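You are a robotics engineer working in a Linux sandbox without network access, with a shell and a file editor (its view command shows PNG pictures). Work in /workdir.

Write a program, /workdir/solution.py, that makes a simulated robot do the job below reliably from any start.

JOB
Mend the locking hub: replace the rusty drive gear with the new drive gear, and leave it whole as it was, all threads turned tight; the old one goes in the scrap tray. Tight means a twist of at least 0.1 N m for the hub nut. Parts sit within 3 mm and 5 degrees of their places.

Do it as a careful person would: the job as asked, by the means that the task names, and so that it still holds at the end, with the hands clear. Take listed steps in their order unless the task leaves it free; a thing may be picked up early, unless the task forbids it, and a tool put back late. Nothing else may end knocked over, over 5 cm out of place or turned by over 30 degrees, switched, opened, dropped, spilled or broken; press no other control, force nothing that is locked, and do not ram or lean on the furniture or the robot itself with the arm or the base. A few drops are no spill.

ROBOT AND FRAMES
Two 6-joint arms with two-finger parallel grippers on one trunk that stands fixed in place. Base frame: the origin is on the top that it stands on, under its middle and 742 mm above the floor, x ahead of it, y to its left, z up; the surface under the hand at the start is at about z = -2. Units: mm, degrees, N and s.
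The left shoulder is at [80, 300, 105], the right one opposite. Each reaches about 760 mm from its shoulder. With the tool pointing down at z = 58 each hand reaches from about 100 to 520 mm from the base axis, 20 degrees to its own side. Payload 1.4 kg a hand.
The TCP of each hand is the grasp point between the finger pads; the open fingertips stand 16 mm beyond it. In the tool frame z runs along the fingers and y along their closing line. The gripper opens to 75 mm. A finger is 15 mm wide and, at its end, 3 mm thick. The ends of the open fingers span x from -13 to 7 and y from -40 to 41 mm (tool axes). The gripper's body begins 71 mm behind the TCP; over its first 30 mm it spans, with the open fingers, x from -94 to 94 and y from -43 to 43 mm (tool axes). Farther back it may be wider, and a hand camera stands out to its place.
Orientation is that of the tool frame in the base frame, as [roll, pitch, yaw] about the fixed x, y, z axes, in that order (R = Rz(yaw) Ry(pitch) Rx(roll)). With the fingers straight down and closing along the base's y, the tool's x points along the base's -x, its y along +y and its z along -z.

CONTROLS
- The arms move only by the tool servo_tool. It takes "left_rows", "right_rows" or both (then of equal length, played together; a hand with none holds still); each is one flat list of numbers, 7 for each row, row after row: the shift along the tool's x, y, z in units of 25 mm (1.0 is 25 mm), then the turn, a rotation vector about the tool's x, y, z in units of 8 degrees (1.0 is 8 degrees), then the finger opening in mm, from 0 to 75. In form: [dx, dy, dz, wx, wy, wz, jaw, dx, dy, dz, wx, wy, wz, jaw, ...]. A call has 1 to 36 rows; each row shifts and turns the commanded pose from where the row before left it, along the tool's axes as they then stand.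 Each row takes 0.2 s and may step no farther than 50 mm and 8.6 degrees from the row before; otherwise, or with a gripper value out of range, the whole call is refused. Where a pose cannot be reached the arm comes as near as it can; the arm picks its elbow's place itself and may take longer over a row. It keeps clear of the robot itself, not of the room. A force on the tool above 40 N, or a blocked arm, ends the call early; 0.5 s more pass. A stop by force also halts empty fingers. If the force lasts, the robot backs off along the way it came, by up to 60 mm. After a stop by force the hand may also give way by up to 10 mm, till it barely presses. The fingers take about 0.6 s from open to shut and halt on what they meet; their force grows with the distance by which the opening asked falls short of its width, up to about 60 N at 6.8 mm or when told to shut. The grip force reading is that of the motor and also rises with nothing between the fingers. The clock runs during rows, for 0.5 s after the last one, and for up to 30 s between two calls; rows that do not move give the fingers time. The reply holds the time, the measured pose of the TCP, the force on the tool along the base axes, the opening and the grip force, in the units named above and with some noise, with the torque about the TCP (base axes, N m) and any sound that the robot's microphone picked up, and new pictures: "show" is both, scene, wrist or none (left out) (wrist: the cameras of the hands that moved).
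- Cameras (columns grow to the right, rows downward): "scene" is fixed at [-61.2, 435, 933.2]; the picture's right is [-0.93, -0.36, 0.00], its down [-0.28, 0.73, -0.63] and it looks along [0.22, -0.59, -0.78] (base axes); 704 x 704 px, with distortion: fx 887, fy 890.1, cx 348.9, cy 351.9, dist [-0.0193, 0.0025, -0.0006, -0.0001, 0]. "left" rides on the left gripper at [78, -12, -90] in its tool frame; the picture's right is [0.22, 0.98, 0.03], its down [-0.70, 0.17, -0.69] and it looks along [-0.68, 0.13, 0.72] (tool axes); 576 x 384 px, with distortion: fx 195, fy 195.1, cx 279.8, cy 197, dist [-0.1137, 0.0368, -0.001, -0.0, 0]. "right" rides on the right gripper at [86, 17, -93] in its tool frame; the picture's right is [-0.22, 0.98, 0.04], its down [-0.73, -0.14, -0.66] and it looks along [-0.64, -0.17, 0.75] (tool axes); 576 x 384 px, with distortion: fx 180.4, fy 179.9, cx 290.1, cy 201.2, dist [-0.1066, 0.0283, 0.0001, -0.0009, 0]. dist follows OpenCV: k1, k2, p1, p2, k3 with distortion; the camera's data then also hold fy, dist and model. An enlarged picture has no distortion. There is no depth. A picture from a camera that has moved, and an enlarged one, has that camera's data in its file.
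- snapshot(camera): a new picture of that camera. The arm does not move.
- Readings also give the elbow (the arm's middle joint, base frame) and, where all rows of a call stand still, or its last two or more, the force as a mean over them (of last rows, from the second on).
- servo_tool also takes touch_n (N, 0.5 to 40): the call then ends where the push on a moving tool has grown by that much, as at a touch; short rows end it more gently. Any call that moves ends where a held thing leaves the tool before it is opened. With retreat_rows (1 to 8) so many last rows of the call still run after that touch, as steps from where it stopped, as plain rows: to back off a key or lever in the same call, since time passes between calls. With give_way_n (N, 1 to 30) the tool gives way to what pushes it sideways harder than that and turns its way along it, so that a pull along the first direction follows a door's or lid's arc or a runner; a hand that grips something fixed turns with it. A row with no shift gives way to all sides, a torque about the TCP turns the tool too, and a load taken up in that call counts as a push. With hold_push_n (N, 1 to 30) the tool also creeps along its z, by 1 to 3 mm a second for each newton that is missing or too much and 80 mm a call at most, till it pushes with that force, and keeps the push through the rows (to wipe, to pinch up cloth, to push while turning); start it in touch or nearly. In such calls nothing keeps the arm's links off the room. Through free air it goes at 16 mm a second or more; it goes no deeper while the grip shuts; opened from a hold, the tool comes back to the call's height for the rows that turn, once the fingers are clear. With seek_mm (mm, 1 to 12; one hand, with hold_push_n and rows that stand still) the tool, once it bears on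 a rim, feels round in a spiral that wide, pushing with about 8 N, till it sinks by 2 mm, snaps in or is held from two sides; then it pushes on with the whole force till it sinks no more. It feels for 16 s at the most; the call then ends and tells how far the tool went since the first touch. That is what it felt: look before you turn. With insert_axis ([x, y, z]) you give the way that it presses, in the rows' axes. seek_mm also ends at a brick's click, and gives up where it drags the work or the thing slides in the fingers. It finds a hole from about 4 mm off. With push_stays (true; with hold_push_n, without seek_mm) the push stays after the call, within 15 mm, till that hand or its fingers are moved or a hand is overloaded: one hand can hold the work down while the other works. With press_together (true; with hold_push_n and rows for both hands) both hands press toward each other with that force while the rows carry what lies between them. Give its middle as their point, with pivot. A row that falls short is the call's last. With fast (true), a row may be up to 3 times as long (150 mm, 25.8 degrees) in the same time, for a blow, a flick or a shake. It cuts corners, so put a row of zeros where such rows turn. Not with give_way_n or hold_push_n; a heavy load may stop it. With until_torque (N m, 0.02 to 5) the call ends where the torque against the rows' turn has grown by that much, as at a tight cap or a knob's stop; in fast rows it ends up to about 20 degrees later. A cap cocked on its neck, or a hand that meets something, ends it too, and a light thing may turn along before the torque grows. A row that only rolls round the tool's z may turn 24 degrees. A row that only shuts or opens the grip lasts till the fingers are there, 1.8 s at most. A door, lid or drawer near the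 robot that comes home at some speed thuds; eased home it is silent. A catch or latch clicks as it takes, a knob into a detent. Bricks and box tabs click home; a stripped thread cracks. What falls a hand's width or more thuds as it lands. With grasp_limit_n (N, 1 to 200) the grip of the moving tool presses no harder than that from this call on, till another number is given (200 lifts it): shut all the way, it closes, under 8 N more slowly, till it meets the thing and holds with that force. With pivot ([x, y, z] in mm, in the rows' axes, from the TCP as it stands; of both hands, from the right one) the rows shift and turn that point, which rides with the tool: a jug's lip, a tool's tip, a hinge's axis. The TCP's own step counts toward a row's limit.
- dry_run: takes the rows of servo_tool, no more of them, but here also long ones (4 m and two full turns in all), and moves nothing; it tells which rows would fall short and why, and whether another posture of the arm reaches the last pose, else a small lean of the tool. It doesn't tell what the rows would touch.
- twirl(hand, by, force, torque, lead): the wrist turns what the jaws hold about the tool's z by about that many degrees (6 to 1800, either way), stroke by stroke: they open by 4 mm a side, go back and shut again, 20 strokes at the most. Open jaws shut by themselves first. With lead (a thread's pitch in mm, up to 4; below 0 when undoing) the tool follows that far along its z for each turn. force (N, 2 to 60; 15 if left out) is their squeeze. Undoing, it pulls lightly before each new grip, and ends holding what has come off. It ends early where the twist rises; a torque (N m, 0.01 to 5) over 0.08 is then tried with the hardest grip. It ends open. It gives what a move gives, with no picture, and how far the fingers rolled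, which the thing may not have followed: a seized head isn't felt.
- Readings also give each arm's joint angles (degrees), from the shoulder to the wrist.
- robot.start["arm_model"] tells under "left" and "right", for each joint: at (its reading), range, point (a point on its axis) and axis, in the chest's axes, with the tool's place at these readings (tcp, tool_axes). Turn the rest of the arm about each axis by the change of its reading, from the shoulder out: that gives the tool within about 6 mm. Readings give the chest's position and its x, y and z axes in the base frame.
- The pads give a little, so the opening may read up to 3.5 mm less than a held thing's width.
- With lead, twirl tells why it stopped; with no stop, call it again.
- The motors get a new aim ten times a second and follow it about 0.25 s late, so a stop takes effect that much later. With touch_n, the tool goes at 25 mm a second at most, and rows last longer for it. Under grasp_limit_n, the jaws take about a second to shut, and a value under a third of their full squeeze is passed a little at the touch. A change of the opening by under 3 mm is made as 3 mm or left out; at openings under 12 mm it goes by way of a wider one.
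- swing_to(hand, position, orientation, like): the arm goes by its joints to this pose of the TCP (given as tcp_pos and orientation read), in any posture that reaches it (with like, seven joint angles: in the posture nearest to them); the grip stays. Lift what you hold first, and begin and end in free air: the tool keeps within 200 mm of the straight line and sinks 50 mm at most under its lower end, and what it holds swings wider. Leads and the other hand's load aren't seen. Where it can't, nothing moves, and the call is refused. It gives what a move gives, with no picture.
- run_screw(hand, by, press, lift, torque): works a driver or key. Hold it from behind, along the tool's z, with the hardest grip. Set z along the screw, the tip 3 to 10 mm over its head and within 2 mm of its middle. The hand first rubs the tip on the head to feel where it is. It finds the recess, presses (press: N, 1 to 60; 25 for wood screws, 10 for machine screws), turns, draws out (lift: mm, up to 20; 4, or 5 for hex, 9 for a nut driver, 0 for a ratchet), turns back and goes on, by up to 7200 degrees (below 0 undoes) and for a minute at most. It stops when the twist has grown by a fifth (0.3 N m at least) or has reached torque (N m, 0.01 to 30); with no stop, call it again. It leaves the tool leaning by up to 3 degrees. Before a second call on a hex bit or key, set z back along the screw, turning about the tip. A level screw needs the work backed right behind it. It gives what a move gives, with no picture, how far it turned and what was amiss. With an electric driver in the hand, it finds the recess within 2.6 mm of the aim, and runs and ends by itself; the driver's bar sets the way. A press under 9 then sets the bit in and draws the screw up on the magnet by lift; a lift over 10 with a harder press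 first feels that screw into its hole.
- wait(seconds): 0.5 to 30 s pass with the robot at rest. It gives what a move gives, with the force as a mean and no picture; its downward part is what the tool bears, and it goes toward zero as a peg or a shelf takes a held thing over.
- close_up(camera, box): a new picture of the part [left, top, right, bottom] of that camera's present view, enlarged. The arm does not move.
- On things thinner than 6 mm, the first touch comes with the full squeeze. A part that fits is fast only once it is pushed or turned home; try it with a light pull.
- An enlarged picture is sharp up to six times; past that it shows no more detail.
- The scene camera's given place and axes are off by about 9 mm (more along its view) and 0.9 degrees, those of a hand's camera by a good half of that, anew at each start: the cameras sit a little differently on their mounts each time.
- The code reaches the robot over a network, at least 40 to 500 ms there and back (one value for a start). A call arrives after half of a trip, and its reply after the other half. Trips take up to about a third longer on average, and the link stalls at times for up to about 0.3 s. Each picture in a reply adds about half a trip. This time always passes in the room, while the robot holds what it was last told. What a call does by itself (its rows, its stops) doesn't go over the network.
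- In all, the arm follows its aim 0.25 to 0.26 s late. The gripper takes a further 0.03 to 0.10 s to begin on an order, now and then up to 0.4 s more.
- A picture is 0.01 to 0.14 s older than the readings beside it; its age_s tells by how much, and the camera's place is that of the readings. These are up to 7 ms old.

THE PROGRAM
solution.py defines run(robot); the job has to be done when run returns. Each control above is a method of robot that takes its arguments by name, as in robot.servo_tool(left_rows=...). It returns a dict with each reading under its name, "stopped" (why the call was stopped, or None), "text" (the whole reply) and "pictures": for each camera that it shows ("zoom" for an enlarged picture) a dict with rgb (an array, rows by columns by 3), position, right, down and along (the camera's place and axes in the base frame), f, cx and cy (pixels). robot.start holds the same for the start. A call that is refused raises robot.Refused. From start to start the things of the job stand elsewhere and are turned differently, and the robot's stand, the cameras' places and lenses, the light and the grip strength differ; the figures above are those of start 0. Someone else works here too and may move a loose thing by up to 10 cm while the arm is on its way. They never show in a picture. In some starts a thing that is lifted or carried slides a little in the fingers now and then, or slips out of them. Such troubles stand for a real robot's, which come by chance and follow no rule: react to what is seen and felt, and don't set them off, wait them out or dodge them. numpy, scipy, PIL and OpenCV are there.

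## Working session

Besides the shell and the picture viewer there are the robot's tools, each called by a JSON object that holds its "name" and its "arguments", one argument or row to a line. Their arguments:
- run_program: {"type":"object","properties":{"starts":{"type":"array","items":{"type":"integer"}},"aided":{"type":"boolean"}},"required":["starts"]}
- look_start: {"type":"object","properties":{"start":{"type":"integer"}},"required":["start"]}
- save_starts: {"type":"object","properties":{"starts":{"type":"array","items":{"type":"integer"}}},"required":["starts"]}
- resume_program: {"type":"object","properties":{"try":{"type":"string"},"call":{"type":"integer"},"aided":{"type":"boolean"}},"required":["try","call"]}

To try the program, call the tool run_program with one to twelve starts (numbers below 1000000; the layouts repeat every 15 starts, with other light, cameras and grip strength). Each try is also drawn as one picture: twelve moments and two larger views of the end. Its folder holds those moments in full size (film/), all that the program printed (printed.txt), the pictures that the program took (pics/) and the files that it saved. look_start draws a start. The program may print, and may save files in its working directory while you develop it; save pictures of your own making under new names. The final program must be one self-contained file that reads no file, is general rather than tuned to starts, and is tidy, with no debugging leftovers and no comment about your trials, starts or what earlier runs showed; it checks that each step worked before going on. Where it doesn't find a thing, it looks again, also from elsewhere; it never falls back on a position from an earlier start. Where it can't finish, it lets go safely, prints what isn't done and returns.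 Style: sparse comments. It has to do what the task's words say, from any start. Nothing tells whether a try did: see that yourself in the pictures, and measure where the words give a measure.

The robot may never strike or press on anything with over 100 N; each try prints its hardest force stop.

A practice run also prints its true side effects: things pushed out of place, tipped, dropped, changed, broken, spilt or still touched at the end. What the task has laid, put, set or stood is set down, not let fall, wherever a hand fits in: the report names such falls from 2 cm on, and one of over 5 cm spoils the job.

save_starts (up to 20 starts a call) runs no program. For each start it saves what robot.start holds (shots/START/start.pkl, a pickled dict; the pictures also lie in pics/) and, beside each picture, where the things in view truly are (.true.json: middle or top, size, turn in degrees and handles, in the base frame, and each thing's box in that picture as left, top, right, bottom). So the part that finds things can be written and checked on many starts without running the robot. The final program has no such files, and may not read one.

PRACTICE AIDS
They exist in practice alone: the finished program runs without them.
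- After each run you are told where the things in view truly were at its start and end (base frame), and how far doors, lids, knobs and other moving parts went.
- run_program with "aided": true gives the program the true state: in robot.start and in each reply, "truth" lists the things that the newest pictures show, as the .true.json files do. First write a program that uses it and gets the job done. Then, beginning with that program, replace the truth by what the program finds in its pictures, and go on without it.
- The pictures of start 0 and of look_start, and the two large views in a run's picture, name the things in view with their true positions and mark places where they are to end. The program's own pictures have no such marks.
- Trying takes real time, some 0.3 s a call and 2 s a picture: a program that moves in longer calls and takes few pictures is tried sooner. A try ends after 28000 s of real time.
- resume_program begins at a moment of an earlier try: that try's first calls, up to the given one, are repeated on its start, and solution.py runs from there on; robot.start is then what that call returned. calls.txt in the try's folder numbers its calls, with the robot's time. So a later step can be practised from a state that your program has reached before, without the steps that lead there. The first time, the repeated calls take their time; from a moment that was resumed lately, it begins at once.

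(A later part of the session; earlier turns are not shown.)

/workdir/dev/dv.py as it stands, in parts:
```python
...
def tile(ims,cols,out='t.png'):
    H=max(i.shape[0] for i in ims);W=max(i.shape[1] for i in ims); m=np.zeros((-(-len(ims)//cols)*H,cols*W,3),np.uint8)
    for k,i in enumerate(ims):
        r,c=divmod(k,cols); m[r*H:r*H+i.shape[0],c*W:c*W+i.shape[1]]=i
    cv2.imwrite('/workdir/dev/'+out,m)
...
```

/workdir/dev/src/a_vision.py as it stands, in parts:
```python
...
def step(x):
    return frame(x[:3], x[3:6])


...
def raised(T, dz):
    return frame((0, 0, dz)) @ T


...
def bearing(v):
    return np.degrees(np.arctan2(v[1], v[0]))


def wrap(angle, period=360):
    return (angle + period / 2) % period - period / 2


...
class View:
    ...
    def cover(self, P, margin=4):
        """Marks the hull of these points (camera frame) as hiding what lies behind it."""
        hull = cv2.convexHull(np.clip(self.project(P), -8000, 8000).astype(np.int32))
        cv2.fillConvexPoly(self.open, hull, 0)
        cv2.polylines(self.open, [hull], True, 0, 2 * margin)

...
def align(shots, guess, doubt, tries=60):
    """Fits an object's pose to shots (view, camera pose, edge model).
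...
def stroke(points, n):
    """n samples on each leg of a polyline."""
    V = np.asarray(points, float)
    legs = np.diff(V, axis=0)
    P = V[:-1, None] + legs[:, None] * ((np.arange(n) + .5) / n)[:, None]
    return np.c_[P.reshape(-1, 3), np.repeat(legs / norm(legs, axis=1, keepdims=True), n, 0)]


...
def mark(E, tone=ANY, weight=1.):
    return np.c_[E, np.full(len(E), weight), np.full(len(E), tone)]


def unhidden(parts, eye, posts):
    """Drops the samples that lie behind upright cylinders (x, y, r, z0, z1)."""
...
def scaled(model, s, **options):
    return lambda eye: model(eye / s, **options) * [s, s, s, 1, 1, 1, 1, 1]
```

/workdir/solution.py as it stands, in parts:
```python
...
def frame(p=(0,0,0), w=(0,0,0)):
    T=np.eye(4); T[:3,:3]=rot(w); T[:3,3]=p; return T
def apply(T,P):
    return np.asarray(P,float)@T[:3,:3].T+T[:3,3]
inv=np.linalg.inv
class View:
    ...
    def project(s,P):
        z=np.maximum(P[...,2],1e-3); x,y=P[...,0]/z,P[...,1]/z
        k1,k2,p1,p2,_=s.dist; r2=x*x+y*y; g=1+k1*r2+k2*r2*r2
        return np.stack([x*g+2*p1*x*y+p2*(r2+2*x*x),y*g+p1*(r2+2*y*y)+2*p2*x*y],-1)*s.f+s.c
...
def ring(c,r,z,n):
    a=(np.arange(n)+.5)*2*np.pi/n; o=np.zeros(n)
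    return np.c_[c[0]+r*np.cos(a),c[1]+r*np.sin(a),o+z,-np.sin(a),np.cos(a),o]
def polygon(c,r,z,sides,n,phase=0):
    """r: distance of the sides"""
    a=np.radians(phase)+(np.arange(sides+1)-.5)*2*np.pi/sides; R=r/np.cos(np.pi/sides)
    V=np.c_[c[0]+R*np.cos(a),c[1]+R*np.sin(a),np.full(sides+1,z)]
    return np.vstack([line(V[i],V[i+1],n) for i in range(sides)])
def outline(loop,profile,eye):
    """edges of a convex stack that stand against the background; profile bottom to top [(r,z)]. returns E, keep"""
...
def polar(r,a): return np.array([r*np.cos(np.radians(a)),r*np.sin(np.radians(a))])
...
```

```bash
cd /workdir/dev && cat > src/b_models.py <<'E'

# Sizes of the hub and its parts at scale 1. Each frame has its origin under the thing's middle.
STUD_CIRCLE, STUD_TOP, STUD_ANGLES = 37., 117.2, (0, 120, 240)
BODY_TOP, CAP_TOP = 54., 104.
BACKWARDS = [1, 1, 1, -1, -1, -1]


def finger_edges(eye, jaw):
    outer = [[5.55, 24.2, -50.9], [5.75, 14, -26.9], [5.6, 7.77, -11.73], [5.62, 3, 15]]
    tip = [[6.38, 2.3, 14.66], [6.38, 1.1, 14.66]]
    back = [[5.6, 0, 15.3], [-5.17, 0, 15.4], [-17.3, 0, 1.9], [-31.1, .96, -13.3], [-44.9, 1.88, -28.6]]
    front = [[5.6, 0, 15.3], [5.6, 0, 2], [5.6, 2.28, -35]]
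    parts = []
    for side in (1, -1):
        E = np.vstack([stroke(outer, 10), stroke(tip, 4), stroke(back if side * eye[1] < jaw / 2 else front, 8)])
        E[:, 1] += jaw / 2
        parts.append(E * [1, side, 1, side, 1, side])
    return mark(np.vstack(parts), DARK)


def finger_hulls(jaw):
    tip = [[6, 0, 15.5], [6, 3, 15.5], [-5.5, 0, 15.5], [6, 8, -12], [6, .5, -12], [-30, .5, -12]]
    root = [[6, 8, -12], [6, .5, -12], [-30, .5, -12], [6, 25, -52], [6, 25, -71], [6, 2, -71], [-80, 2, -71]]
    hulls = [(np.array(h) + [0, jaw / 2, 0]) * [1, side, 1] for h in (tip, root) for side in (1, -1)]
    return hulls + [np.array([[x, y, z] for x in (-80, -10) for y in (-70, 70) for z in (-55, -100)])]


def hub_edges(eye, capped=True, dial=False):
    parts = [mark(outline(lambda r, z: polygon(r, z, 4, 25), [(93.5, 0), (95, 1.4), (95, 4.4), (93.5, 5.9)], eye), BLUE),
             mark(outline(lambda r, z: ring(r, z, 80), [(80.4, 6), (81.9, 7.4), (81.9, 16.5), (80.4, 18)], eye)
                  * BACKWARDS, BLUE),
             mark(ring(48, 52.45, 40), ANY, .5)]
    parts += [mark(polygon(4, 11.7, 6, 1, polar(115.9, a)), BRIGHT) for a in range(45, 360, 90)]
    parts += [mark(ring(4.7, 46.25, 14, polar(68, a)), BRIGHT) for a in range(30, 360, 60)]
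    parts += [mark(ring(2.7, STUD_TOP, 16, polar(STUD_CIRCLE, a)), BRIGHT) for a in STUD_ANGLES]
    posts = [(0, 0, 80, 8, 16), (0, 0, 47, 18, 52.4)] + [(*polar(68, a), 6.5, 18, 44) for a in range(30, 360, 60)]
    if dial:
        parts.append(mark(ring(24, CAP_TOP, 40), RED, .5))
    if capped:
        posts += [(0, 0, 32, 55, 103)] + [(0, y, 7.5, 106, 124) for y in (-12, 0, 12)]
        posts += [(*polar(STUD_CIRCLE, a), 11, 55, 114) for a in STUD_ANGLES]
    else:
        posts += [(0, 0, 24, 55, 100)] + [(*polar(STUD_CIRCLE, a), 5, 55, 114) for a in STUD_ANGLES]
    return unhidden(parts, eye, posts)

E
cat > src/c_arm.py <<'E'

# ---------------------------------------------------------------- arms

JOINTS = [0, 1, 3, 4, 5, 6]
FLIP = frame(w=(0, 180, 0))
TIP = 15.5


def hand(p, yaw, lean=0.):
    """A tool pose with the fingers down; the camera then looks along yaw. lean swings the fingers that way."""
    return frame(p, (0, 0, yaw)) @ FLIP @ frame(w=(0, -lean, 0))


def heading(T):
    return bearing(T[:2, 1]) - 90


def about(point, axis, angle):
    return frame(point) @ frame(w=axis * angle) @ frame(-point)


class Arm:
    """One arm with its camera, and a model of where the tool truly is for what the motors read."""

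    # Expected size of the joints' offsets, of their sag and of the mounting's shift and turn.
    SLACK = np.array([.7, 1, 1.2, 2, 2.5, 3.5, .5, .5, .5, 2, 2, 2, .15, .15, .5])

    def __init__(self, robot, side):
        self.robot, self.side = robot, side
        model, chest = robot.start["arm_model"][side], np.array(robot.start["chest position"])
        self.zero, self.limits = np.array(model["at"])[JOINTS], np.array(model["range"])[JOINTS]
        self.points, axes = np.array(model["point"])[JOINTS] + chest, np.array(model["axis"])[JOINTS]
        self.axes = axes / norm(axes, axis=1, keepdims=True)
        self.tool = frame(model["tcp"] + chest)
        self.tool[:3, :3] = Rotation.from_matrix(np.array(model["tool_axes"]).T).as_matrix()
        self.base = self.points[0, :2]
        self.errors, self.rest, self.sightings = np.zeros(len(self.SLACK)), np.eye(4), []
        self.jaw = 75.
        self.take(robot.start)
        self.lens = View(robot.start["pictures"][side])
        self.mount = inv(self.read) @ self.lens.told

    def take(self, reply):
        get = lambda name: np.array(reply[f"{self.side}_{name}"], float)
        self.read = frame(get("tcp_pos"))
        self.read[:3, :3] = Rotation.from_euler("xyz", get("orientation"), degrees=True).as_matrix()
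        self.q, self.opening = get("joint angles")[JOINTS], float(get("opening"))
        self.force = get("mean force" if f"{self.side}_mean force" in reply else "contact_force")
        return reply

    def chain(self, q):
        T, points, axes = np.eye(4), [], []
        for point, axis, angle in zip(self.points, self.axes, q - self.zero):
            points.append(apply(T, point))
            axes.append(T[:3, :3] @ axis)
            T = T @ about(point, axis, angle)
        return T @ self.tool, np.array(points), np.array(axes)

    def joints_for(self, goal):
        """Joint angles that give this read pose, or None where it is out of reach."""
        out = bearing(goal[:2, 3] - self.base)
        q = np.array([out * self.axes[0, 2], 10, 100, 70, 90, wrap(heading(goal) - out) * np.sign(self.axes[5, 2])])
        for _ in range(25):
            T, points, axes = self.chain(q)
            miss = np.r_[goal[:3, 3] - T[:3, 3], 200 * cv2.Rodrigues(goal[:3, :3] @ T[:3, :3].T)[0].ravel()]
            if norm(miss) < .02:
                return q
            J = np.vstack([np.cross(axes, T[:3, 3] - points).T, 200 * axes.T])
            change = np.degrees(np.linalg.solve(J.T @ J + 25 * np.eye(6), J.T @ miss))
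            q = q + change / max(1, abs(change).max() / 25)
        return None

    def truly(self, read, q, errors):
        T, points, axes = self.chain(q)
        levers = np.cross(axes[1:4], (points[5] + points[[2, 3, 5]]) / 2 - points[1:4])[:, 2] / -200
        bent = self.chain(q + errors[:6] + np.r_[0, errors[6:9] * levers, 0, 0])[0]
        return step(errors[9:15]) @ bent @ inv(T) @ read

    @property
    def pose(self):
        return self.truly(self.read, self.q, self.errors) @ self.rest

    @property
    def camera(self):
        return self.pose @ self.mount

    def reading_for(self, goal):
        """The read pose and joint angles that truly put the tool at goal."""
        read, q = goal, None
        for _ in range(3):
            q = self.joints_for(read)
            if q is None:
                break
            read = read @ inv(self.truly(read, q, self.errors) @ self.rest) @ goal
        return read, q

    def play(self, reads, pace=25., still=0, **options):
        """Leads the tool through read poses, by at most pace mm a row."""
        rows, here = [], self.read
        for there in reads:
            d = gap(here, there)
            n = int(np.ceil(max(norm(d[:3]) / pace, norm(d[3:]) / 8, 1e-6)))
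            for i in range(n):
                rows.append([*gap(step(d * i / n), step(d * (i + 1) / n)) / [25, 25, 25, 8, 8, 8], self.jaw])
            here = there
        rows += [[0] * 6 + [self.jaw]] * still
        for i in range(0, len(rows), 36):
            flat = [float(x) for row in rows[i:i + 36] for x in row]
            reply = self.take(self.robot.servo_tool(**{f"{self.side}_rows": flat}, **options))
            if reply["stopped"]:
                break
        return reply

    def move(self, *goals, **options):
        return self.play([self.reading_for(goal)[0] for goal in goals], **options)

    def settle(self, goal, within=.5, tries=8):
        """Creeps up to goal against the joints' friction."""
        for _ in range(tries):
            miss = gap(self.pose, goal)
            if norm(miss[:3]) < within and norm(miss[3:]) < .5 + within / 2:
                return True
            if self.move(goal)["stopped"]:
                break
        return False

    def grip(self, jaw, force=200):
        self.jaw = float(np.clip(jaw, 0, 75))
        return self.play([], still=2, grasp_limit_n=force)

    def zoom(self, points, fingers=True):
        """An enlarged picture that holds these points, or None if they are out of view."""
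        P = apply(inv(self.camera), points)
        uv = self.lens.project(P[P[:, 2] > 10])
        if not len(uv):
            return None
        low, high = np.clip([uv.min(0) - 6, uv.max(0) + 6], 0, self.lens.size)
        if min(high - low) < 16:
            return None
        box = [int(x) for x in (*low, *high)]
        view = View(self.robot.close_up(camera=self.side, box=box)["pictures"]["zoom"])
        for hull in finger_hulls(self.opening) if fingers else ():
            view.cover(apply(inv(self.mount), hull))
        return view

    def finger_shot(self):
        half = self.opening / 2
        corners = [[x, side * y, z] for x, y, z in ((7, half, 18), (7, half + 15, -45)) for side in (1, -1)]
        view = self.zoom(apply(self.pose, corners), fingers=False)
        return view, inv(self.read) @ view.told, lambda eye: finger_edges(eye, 2 * half)

E
cat > devlog.py <<'E'

import os, pickle, sys
np.set_printoptions(precision=2, suppress=True, linewidth=200)
_LOG = open('log.txt', 'w', buffering=1)
def log(*a): print(*a, file=_LOG)
class Spy:
    def __init__(s, robot):
        s.r = robot; s.start = robot.start; s.Refused = robot.Refused; s.n = 0; s.last = robot.start; s.truth = robot.start.get('truth')
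    def __getattr__(s, name):
        def call(**k):
            o = getattr(s.r, name)(**k); s.n += 1
            s.truth = o.get('truth', s.truth)
            if 'time_s' in o and 'left_tcp_pos' in o:
                s.last = o
                h = k.get('hand') or ('left' if 'left_rows' in k else 'right')
                extra = [l for l in o['text'].split('\n') if not l.startswith(('time_s', 'left_', 'right_', 'chest')) and 'joints allow' not in l]
                opts = {a: b for a, b in k.items() if not a.endswith('rows')}
                log(f"   #{s.n} {name[:5]} {h[0]} {len(k.get(h+'_rows',[]))//7} {opts or ''} t={o['time_s']} p={o[h+'_tcp_pos']} o={o[h+'_orientation']} F={o[h+'_contact_force']} T={o[h+'_torque']} jaw={o[h+'_opening']} g={o[h+'_grasp_force']}", o['stopped'] or '', *extra)
            return o
        return call
def truth_of(robot, name):
    return [(t['centre'], t['yaw'], t['tilt'], t['size']) for t in robot.truth or [] if name in t['name'] and 'centre' in t]
E
cat > exp1.py <<'E'
KEEP=[]
def keep(tag,arm,v,**k): KEEP.append(dict(tag=tag,rgb=v.rgb,f=v.f,c=v.c,dist=v.dist,open=v.open,camera=arm.camera if arm else v.told,pose=arm.pose if arm else None,jaw=arm.opening if arm else 0,**k)); pickle.dump(KEEP,open('keep.pkl','wb'))
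class Job: pass
def hub_shots(j,arm,**o):
    vs=[arm.zoom(apply(j.hub,j.s*P[:,:3])) for P in (np.r_[ring(130,0,12),ring(45,120,12)],ring(48,112,12))]
    return [(v,arm.camera,scaled(hub_edges,j.s,capped=j.capped,**o)) for v in vs if v]
def refit(j,arm,free):
    H,s0=j.hub,j.s
    def res(x):
        hub,s=H@frame(x[15:18],(0,0,x[18])),s0+x[19]/100
        out=[gap(arm.truly(read,q,x[:15])@arm.mount,hub@frame(C[:3,3]*(s-1))@C)/[.3,.3,.3,.1,.1,.1] for read,q,C in arm.sightings]
        return np.r_[np.ravel(out),x[:15]/arm.SLACK,x[15:]/([30,30,10,10,8] if free else 1e-3)]
    o=least_squares(res,np.r_[arm.errors,np.zeros(5)],max_nfev=6); x=o.x
    arm.errors=x[:15]; j.hub=H@frame(x[15:18],(0,0,x[18])); j.s=s0+x[19]/100; arm.rest=np.eye(4)
    log('refit',x[:15],j.hub[:3,3],j.s,np.sqrt(np.mean(o.fun**2)))
def sight(j,arm,doubt=(3,3,3,1,1,1),**o):
    sh=hub_shots(j,arm,**o); f=align(sh[:1],j.hub,doubt,200); f=align(sh,f.pose,(1,1,1,.5,.5,.5))
    C=inv(f.pose)@arm.camera; log('sight',round(f.share,2),gap(arm.pose,j.hub@C@inv(arm.mount)))
    arm.rest=inv(arm.truly(arm.read,arm.q,arm.errors))@j.hub@C@inv(arm.mount)
    C[:3,3]/=j.s; arm.sightings.append((arm.read,arm.q,C)); return f
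def survey(robot):
    tr=robot.start['truth']; j=Job(); j.capped=True
    nuts=np.array([t['centre'] for t in tr if t['name']=='hub nut']); cap=[t for t in tr if t['name']=='hub cap'][0]
    j.hub=frame([*nuts.mean(0)[:2],-3],[0,0,cap['yaw']+90]); j.s=1.
    arm=Arm(robot,'left' if j.hub[1,3]>0 else 'right'); az=bearing(j.hub[:2,3]-arm.base)
    arm.move(hand([280,arm.base[1],150],0)); fs=[]
    for i,(z,yaw,lean,jaw) in enumerate([(205,0,15,75),(180,70,3,40),(180,-70,3,20),(170,0,0,60)]):
        arm.jaw=jaw; arm.move(frame([*j.hub[:2,3],z],[*polar(lean,az-90),0])@hand((0,0,0),az+yaw),still=1)
        fs.append(arm.finger_shot()); f=align(fs,np.eye(4),[4,3,4,.5,.5,.5]); arm.mount=inv(f.pose)@fs[-1][1]; log('fingers',f.share,gap(np.eye(4),f.pose))
        sight(j,arm,(15,15,10,3,3,3) if i==0 else (6,6,6,2,2,2),dial=i==0); refit(j,arm,True)
    log('true hub',nuts.mean(0),cap)
    return j,arm,az
def scene_zoom(robot,P,r,tag):
    v=View(robot.start['pictures']['scene']); X=apply(inv(v.told),P); u=v.project(X); h=r*v.f[0]/X[2]
    keep(tag,None,View(robot.close_up(camera='scene',box=[int(x) for x in (*(u-h),*(u+h))])['pictures']['zoom']))
E
cat > exp1b.py <<'E'
def run(robot):
    robot=Spy(robot); j,arm,az=survey(robot); s=j.s
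    p=apply(j.hub,s*np.r_[polar(37,0),107.5]); yaw=-41+60
    arm.jaw=30; g=hand(p+[0,0,TIP],yaw)
    arm.move(raised(g,30)); arm.settle(raised(g,20)); sight(j,arm); arm.settle(raised(g,20)); sight(j,arm)
    near=lambda tag,P,r=14:keep(tag,arm,arm.zoom(P+np.r_[np.eye(3),-np.eye(3)]*r),hub=j.hub,s=s)
    near('nut',p)
    arm.settle(g); sight(j,arm); arm.settle(g); near('nut',p)
    log(truth_of(robot,'nut'))
    arm.grip(0,30); near('shut',p); log(gap(g,arm.pose))
    for i in range(6):
        r=arm.take(robot.twirl(hand=arm.side,by=-360,force=30,lead=-1.5)); near('tw',p); log(truth_of(robot,'nut'),gap(g,arm.pose))
        if 'off' in r['text']: break
    arm.jaw=0; arm.move(raised(arm.pose,15),pace=5); sight(j,arm); near('up',p+[0,0,15],25); log(truth_of(robot,'nut'),gap(g,arm.pose))
E
cat src/*.py devlog.py exp1.py exp1b.py > ../solution.py
```

```text
(no output)
```

{"name": "run_program", "arguments": {
  "starts": [0],
  "aided": true
}}

```text
start 0: the program ran to its end; ended at 320 s after 62 calls; force stops 0; side effects: the hand isn't clear of lh cap; picture: runs/006_start0/film.png
truly, at the start (base frame, mm): new drive gear middle [131.0, -8.0, 8.0], turned -134.0 degrees; hub cap middle [184.0, -167.0, 83.0], turned -95.0 degrees; hub nut middle [211.0, -169.0, 106.0], turned -41.0 degrees; hub nut middle [161.0, -134.0, 105.0], turned -137.0 degrees; hub nut middle [156.0, -195.0, 105.0], turned -49.0 degrees; scrap top [239.0, -418.0, 2.0], turned -100.0 degrees; brake cleaner can middle [576.0, 336.0, 91.0], turned -70.0 degrees; leaflet middle [492.0, -107.0, 128.0], turned -90.0 degrees; scrap tray middle [239.0, -418.0, 13.0], turned -100.0 degrees; washer rest middle [306.0, -22.0, 10.0], turned -119.0 degrees; oxygen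 sensor box middle [787.0, 283.0, 27.0], turned 107.0 degrees
truly, at the end (base frame, mm): new drive gear middle [131.0, -8.0, 8.0], turned -134.0 degrees; hub cap middle [183.0, -167.0, 83.0], turned -95.0 degrees; hub nut middle [211.0, -169.0, 107.0], turned -49.0 degrees; hub nut middle [161.0, -134.0, 105.0], turned -137.0 degrees; hub nut middle [156.0, -195.0, 105.0], turned -49.0 degrees; scrap top [239.0, -418.0, 2.0], turned -100.0 degrees; brake cleaner can middle [576.0, 336.0, 91.0], turned -70.0 degrees; brake cleaner can cap middle [576.0, 336.0, 179.0], turned -70.0 degrees; washer rest middle [306.0, -22.0, 10.0], turned -119.0 degrees; leaflet middle [492.0, -107.0, 128.0], turned -90.0 degrees; scrap tray middle [239.0, -418.0, 13.0], turned -100.0 degrees; oxygen sensor box middle [787.0, 283.0, 27.0], turned 107.0 degrees
```

```bash
cd /workdir/dev && cat ../runs/006_start0/log.txt | cut -c1-420; cat > sk.py <<'E'
from dv import *
K=pickle.load(open(f'../runs/{sys.argv[1]}/keep.pkl','rb')); print([(i,k['tag']) for i,k in enumerate(K)])
idx=eval(sys.argv[4]) if len(sys.argv)>4 else range(len(K)); sc=float(sys.argv[3]); ims=[]
for i in idx:
    im=K[i]['rgb'][...,::-1]; k=sc*384/im.shape[0]; im=cv2.resize(im,None,fx=k,fy=k,interpolation=cv2.INTER_AREA if k<1 else cv2.INTER_CUBIC); cv2.putText(im,f"{i} {K[i]['tag']}",(4,16),0,.5,(0,255,255),1,cv2.LINE_AA); ims.append(im)
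tile(ims,int(sys.argv[2]))
E
python3 sk.py 006_start0 3 .9
```

```text
   #1 servo r 5  t=1.6 p=[284.1, -298.2, 149.7] o=[179.8, 0.3, -179.9] F=[1.0, -0.3, 1.0] T=[0.0, -0.02, -0.03] jaw=75.0 g=0.0 
   #2 servo r 9  t=4.2 p=[173.1, -166.9, 203.5] o=[179.8, 14.1, -130.8] F=[-0.4, -0.8, -0.2] T=[0.02, 0.0, 0.0] jaw=75.0 g=0.0 
fingers 0.9444132671906669 [-1.26  1.07  5.02 -0.1   0.02  0.03]
sight 0.86 [  3.45   4.9  -12.09   1.38  -1.34   3.12]
refit [-0.01 -0.24 -0.32 -0.68  0.58  0.09 -0.01 -0.07 -0.01 -0.04 -0.01  0.04  0.   -0.01 -0.02] [ 184.7  -164.18   -3.98] 0.975070353180011 0.15382132072459834
   #6 servo r 10  t=7.9 p=[181.5, -165.1, 179.0] o=[-177.5, 1.6, -61.4] F=[1.3, 0.6, 1.2] T=[-0.02, 0.02, 0.0] jaw=40.0 g=0.1 
fingers 0.6744304259819801 [-1.6   1.59  5.49  0.19  0.08  0.97]
sight 0.85 [ 2.78 -0.82 -0.08  0.39  0.54  0.97]
refit [ 0.01  0.05 -0.1  -1.27  1.32  2.78  0.03 -0.02  0.02  0.    0.   -0.17 -0.01 -0.02  0.  ] [ 184.3  -164.25    0.23] 0.953385039057222 0.25556587917102913
   #10 servo r 19  t=12.4 p=[179.3, -166.9, 178.2] o=[179.1, 1.0, -155.5] F=[0.2, -0.1, -0.3] T=[-0.02, 0.0, -0.03] jaw=20.0 g=0.0  right hand out of reach, approached as far as the arm can: row 13 (row 13: joint 4 at its end (1 is at the shoulder); short by 2.0 mm and 4.0 degrees)
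fingers 0.6705863294391552 [-1.34  1.35  5.02  0.09  0.28  0.45]
sight 0.87 [-0.82  0.9  -0.35  0.24  0.06 -0.75]
refit [ 0.01 -0.11 -0.6  -0.26  1.51  3.61 -0.01 -0.13  0.2   0.01  0.01 -0.09 -0.05 -0.05  0.01] [ 182.57 -166.39    2.51] 0.9577913934293442 0.4018360680360746
   #14 servo r 5  t=15.3 p=[178.5, -169.9, 169.1] o=[178.4, -0.8, -128.4] F=[0.2, -0.6, 0.2] T=[0.0, 0.0, 0.01] jaw=60.0 g=0.0 
fingers 0.6575706204407226 [-1.36  1.32  5.06  0.14  0.25  0.53]
sight 0.86 [-0.18 -0.88 -0.13  0.09 -0.11  0.41]
refit [-0.   -0.02 -0.69 -0.21  1.48  3.78 -0.13 -0.15  0.26  0.   -0.   -0.03 -0.09 -0.09 -0.  ] [ 182.37 -166.01    3.26] 0.9575622314866347 0.5650239205109195
true hub [ 176.   -166.    105.33] {'name': 'hub cap', 'centre': [184.0, -167.0, 83.0], 'size': [80.0, 73.0, 65.0], 'yaw': -95.0, 'tilt': 0, 'foot_top_z': [50.0, 115.0]}
   #18 servo r 4  t=18.1 p=[212.6, -170.4, 149.0] o=[178.5, -1.2, -156.3] F=[0.7, -0.2, 0.8] T=[0.01, 0.01, 0.0] jaw=30.0 g=0.1 
   #19 servo r 1  t=18.9 p=[212.1, -171.4, 137.2] o=[178.6, -1.6, -157.2] F=[-0.5, -1.0, -0.4] T=[-0.02, -0.02, -0.03] jaw=30.0 g=0.0 
   #20 servo r 1  t=19.8 p=[212.6, -171.7, 136.4] o=[178.7, -2.1, -157.3] F=[-0.5, 0.3, 0.1] T=[-0.02, -0.03, 0.04] jaw=30.0 g=0.1 
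   #21 servo r 1  t=20.7 p=[212.5, -170.9, 136.4] o=[178.7, -1.9, -157.2] F=[0.2, -0.5, -1.0] T=[-0.07, -0.03, 0.01] jaw=30.0 g=0.1 
   #22 servo r 1  t=21.6 p=[213.0, -170.7, 137.9] o=[178.7, -1.7, -157.4] F=[-0.7, 0.5, -1.1] T=[0.02, -0.02, 0.02] jaw=30.0 g=0.1 
   #23 servo r 1  t=22.6 p=[213.0, -170.7, 137.8] o=[178.7, -1.7, -157.4] F=[-0.5, 0.4, 0.0] T=[0.02, -0.02, 0.02] jaw=30.0 g=0.1 
   #24 servo r 1  t=23.4 p=[212.9, -170.7, 138.5] o=[178.6, -1.4, -157.3] F=[0.5, 0.7, -1.2] T=[0.01, 0.03, 0.02] jaw=30.0 g=0.0 
   #25 servo r 1  t=24.4 p=[212.7, -170.8, 138.6] o=[178.6, -1.5, -157.1] F=[-0.9, -0.7, -1.8] T=[-0.01, 0.02, -0.03] jaw=30.0 g=0.0 
   #26 servo r 1  t=25.3 p=[213.5, -171.6, 138.4] o=[179.0, -1.4, -157.2] F=[-0.5, -0.5, -1.0] T=[0.01, 0.01, -0.01] jaw=30.0 g=0.1 
sight 0.9 [-0.4  -0.29 -0.14 -0.18  0.01  0.11]
   #29 servo r 1  t=26.8 p=[212.9, -170.6, 138.3] o=[179.0, -1.3, -157.2] F=[0.6, -1.1, 0.6] T=[0.0, 0.0, 0.0] jaw=30.0 g=0.0 
   #30 servo r 1  t=27.7 p=[212.6, -170.9, 138.3] o=[179.0, -1.4, -157.2] F=[0.4, -0.1, 0.3] T=[0.01, -0.02, 0.02] jaw=30.0 g=0.0 
sight 0.9 [-0.19 -0.36 -0.2   0.01  0.05 -0.03]
   #34 servo r 1  t=29.6 p=[212.1, -171.3, 120.1] o=[179.0, -1.6, -157.2] F=[0.7, 0.3, 0.6] T=[0.02, 0.02, -0.05] jaw=30.0 g=0.1 
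   #35 servo r 1  t=30.4 p=[211.6, -171.0, 117.0] o=[178.8, -1.4, -157.2] F=[1.0, 1.0, 0.2] T=[-0.01, -0.01, -0.01] jaw=30.0 g=0.0 
   #36 servo r 1  t=31.3 p=[211.6, -171.0, 117.0] o=[178.8, -1.4, -157.2] F=[0.8, 0.4, 0.7] T=[-0.03, 0.0, 0.02] jaw=30.0 g=0.0 
   #37 servo r 1  t=32.2 p=[211.4, -171.3, 117.1] o=[178.8, -1.5, -157.0] F=[-0.6, 0.9, -0.9] T=[0.01, 0.01, -0.03] jaw=30.0 g=0.2 
   #38 servo r 1  t=33.1 p=[211.1, -171.1, 117.9] o=[178.8, -1.6, -157.0] F=[-0.9, -0.6, -0.3] T=[-0.01, -0.02, 0.01] jaw=30.0 g=0.1 
   #39 servo r 1  t=34.0 p=[211.5, -170.8, 117.9] o=[178.8, -1.5, -157.0] F=[-0.9, -1.1, -0.7] T=[-0.03, -0.01, 0.0] jaw=30.0 g=0.1 
sight 0.86 [ 0.43 -0.16  0.27  0.08  0.   -0.02]
   #42 servo r 1  t=35.6 p=[211.7, -170.8, 117.9] o=[178.8, -1.5, -157.0] F=[-1.1, -0.3, -0.8] T=[-0.03, 0.0, -0.01] jaw=30.0 g=0.0 
   #43 servo r 1  t=36.5 p=[212.0, -170.8, 117.9] o=[178.8, -1.6, -157.3] F=[-0.8, -1.2, -1.2] T=[-0.03, 0.0, 0.0] jaw=30.0 g=0.0 
[([211.0, -169.0, 106.0], -41.0, 0, [17.0, 17.0, 11.0]), ([161.0, -134.0, 105.0], -137.0, 0, [17.0, 17.0, 11.0]), ([156.0, -195.0, 105.0], -49.0, 0, [17.0, 17.0, 11.0])]
   #45 servo r 2 {'grasp_limit_n': 30} t=38.5 p=[212.2, -170.7, 117.9] o=[178.9, -1.6, -157.3] F=[0.1, 0.0, 0.8] T=[-0.01, 0.0, 0.01] jaw=15.6 g=27.2 
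[-0.01 -0.11  0.2   0.1   0.11  0.13]
   #47 twirl r 0 {'hand': 'right', 'by': -360, 'force': 30, 'lead': -1.5} t=137.0 p=[211.3, -167.6, 113.5] o=[-179.9, 0.8, -12.3] F=[-0.1, 0.2, 0.3] T=[-0.01, -0.01, 0.01] jaw=74.6 g=0.0  fingers rolled: -224.0 strokes: 4
[([211.0, -169.0, 107.0], -158.0, 0, [17.0, 17.0, 11.0]), ([161.0, -134.0, 105.0], -137.0, 0, [17.0, 17.0, 11.0]), ([156.0, -195.0, 105.0], -49.0, 0, [17.0, 17.0, 11.0])] [   0.77    0.94    2.16    1.64   -0.05 -144.86]
   #49 twirl r 0 {'hand': 'right', 'by': -360, 'force': 30, 'lead': -1.5} t=209.6 p=[209.9, -169.0, 116.2] o=[-179.9, -0.4, -22.9] F=[1.1, -0.8, 0.2] T=[0.0, 0.03, 0.02] jaw=74.9 g=0.1  fingers rolled: -100.0 strokes: 3
[([211.0, -169.0, 107.0], -62.0, 0, [17.0, 17.0, 11.0]), ([161.0, -134.0, 105.0], -137.0, 0, [17.0, 17.0, 11.0]), ([156.0, -195.0, 105.0], -49.0, 0, [17.0, 17.0, 11.0])] [   2.85    0.52   -0.56    3.04    0.05 -134.22]
   #51 twirl r 0 {'hand': 'right', 'by': -360, 'force': 30, 'lead': -1.5} t=294.5 p=[214.0, -166.9, 113.1] o=[-178.7, 2.2, -136.5] F=[0.9, 0.6, -0.1] T=[0.02, -0.06, -0.02] jaw=74.8 g=0.1  fingers rolled: -64.0 strokes: 2
[([211.0, -169.0, 107.0], -62.0, 0, [17.0, 17.0, 11.0]), ([161.0, -134.0, 105.0], -137.0, 0, [17.0, 17.0, 11.0]), ([156.0, -195.0, 105.0], -49.0, 0, [17.0, 17.0, 11.0])] [ -2.5    3.43   4.34   1.96  -3.91 -20.58]
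   #53 twirl r 0 {'hand': 'right', 'by': -360, 'force': 30, 'lead': -1.5} t=312.8 p=[223.6, -160.0, 109.7] o=[-179.0, 0.9, -133.7] F=[0.7, 0.2, -0.3] T=[-0.04, 0.0, -0.02] jaw=0.0 g=46.1 the grip shut on nothing fingers rolled: 0.0 strokes: 1 stopped: the grip shut on nothing
[([211.0, -169.0, 107.0], -49.0, 0, [17.0, 17.0, 11.0]), ([161.0, -134.0, 105.0], -137.0, 0, [17.0, 17.0, 11.0]), ([156.0, -195.0, 105.0], -49.0, 0, [17.0, 17.0, 11.0])] [-13.81   6.82   7.76   2.01  -2.56 -23.42]
   #55 twirl r 0 {'hand': 'right', 'by': -360, 'force': 30, 'lead': -1.5} t=315.3 p=[223.6, -160.0, 109.7] o=[-179.0, 0.9, -133.7] F=[-0.1, 0.5, 0.8] T=[0.0, 0.03, 0.01] jaw=0.0 g=46.4 the jaws are shut, and hold nothing fingers rolled: 0.0 strokes: 0 stopped: the jaws are shut, and hold nothing
[([211.0, -169.0, 107.0], -49.0, 0, [17.0, 17.0, 11.0]), ([161.0, -134.0, 105.0], -137.0, 0, [17.0, 17.0, 11.0]), ([156.0, -195.0, 105.0], -49.0, 0, [17.0, 17.0, 11.0])] [-13.81   6.82   7.76   2.01  -2.56 -23.42]
   #57 twirl r 0 {'hand': 'right', 'by': -360, 'force': 30, 'lead': -1.5} t=317.8 p=[223.6, -160.0, 109.7] o=[-179.0, 0.9, -133.7] F=[0.6, -0.5, 1.2] T=[-0.01, 0.03, -0.02] jaw=0.0 g=45.9 the jaws are shut, and hold nothing fingers rolled: 0.0 strokes: 0 stopped: the jaws are shut, and hold nothing
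[([211.0, -169.0, 107.0], -49.0, 0, [17.0, 17.0, 11.0]), ([161.0, -134.0, 105.0], -137.0, 0, [17.0, 17.0, 11.0]), ([156.0, -195.0, 105.0], -49.0, 0, [17.0, 17.0, 11.0])] [-13.81   6.82   7.76   2.01  -2.56 -23.42]
   #59 servo r 3  t=319.4 p=[223.1, -160.9, 120.4] o=[-179.0, 0.5, -133.7] F=[-0.5, 0.5, -0.4] T=[0.04, -0.04, 0.0] jaw=0.0 g=45.8 
sight 0.88 [ 0.34  0.68  0.36 -0.05  0.01 -0.13]
[([211.0, -169.0, 107.0], -49.0, 0, [17.0, 17.0, 11.0]), ([161.0, -134.0, 105.0], -137.0, 0, [17.0, 17.0, 11.0]), ([156.0, -195.0, 105.0], -49.0, 0, [17.0, 17.0, 11.0])] [-12.29   6.54  -2.53   2.08  -2.15 -23.56]
[(0, 'nut'), (1, 'nut'), (2, 'shut'), (3, 'tw'), (4, 'tw'), (5, 'tw'), (6, 'tw'), (7, 'tw'), (8, 'tw'), (9, 'up')]
```

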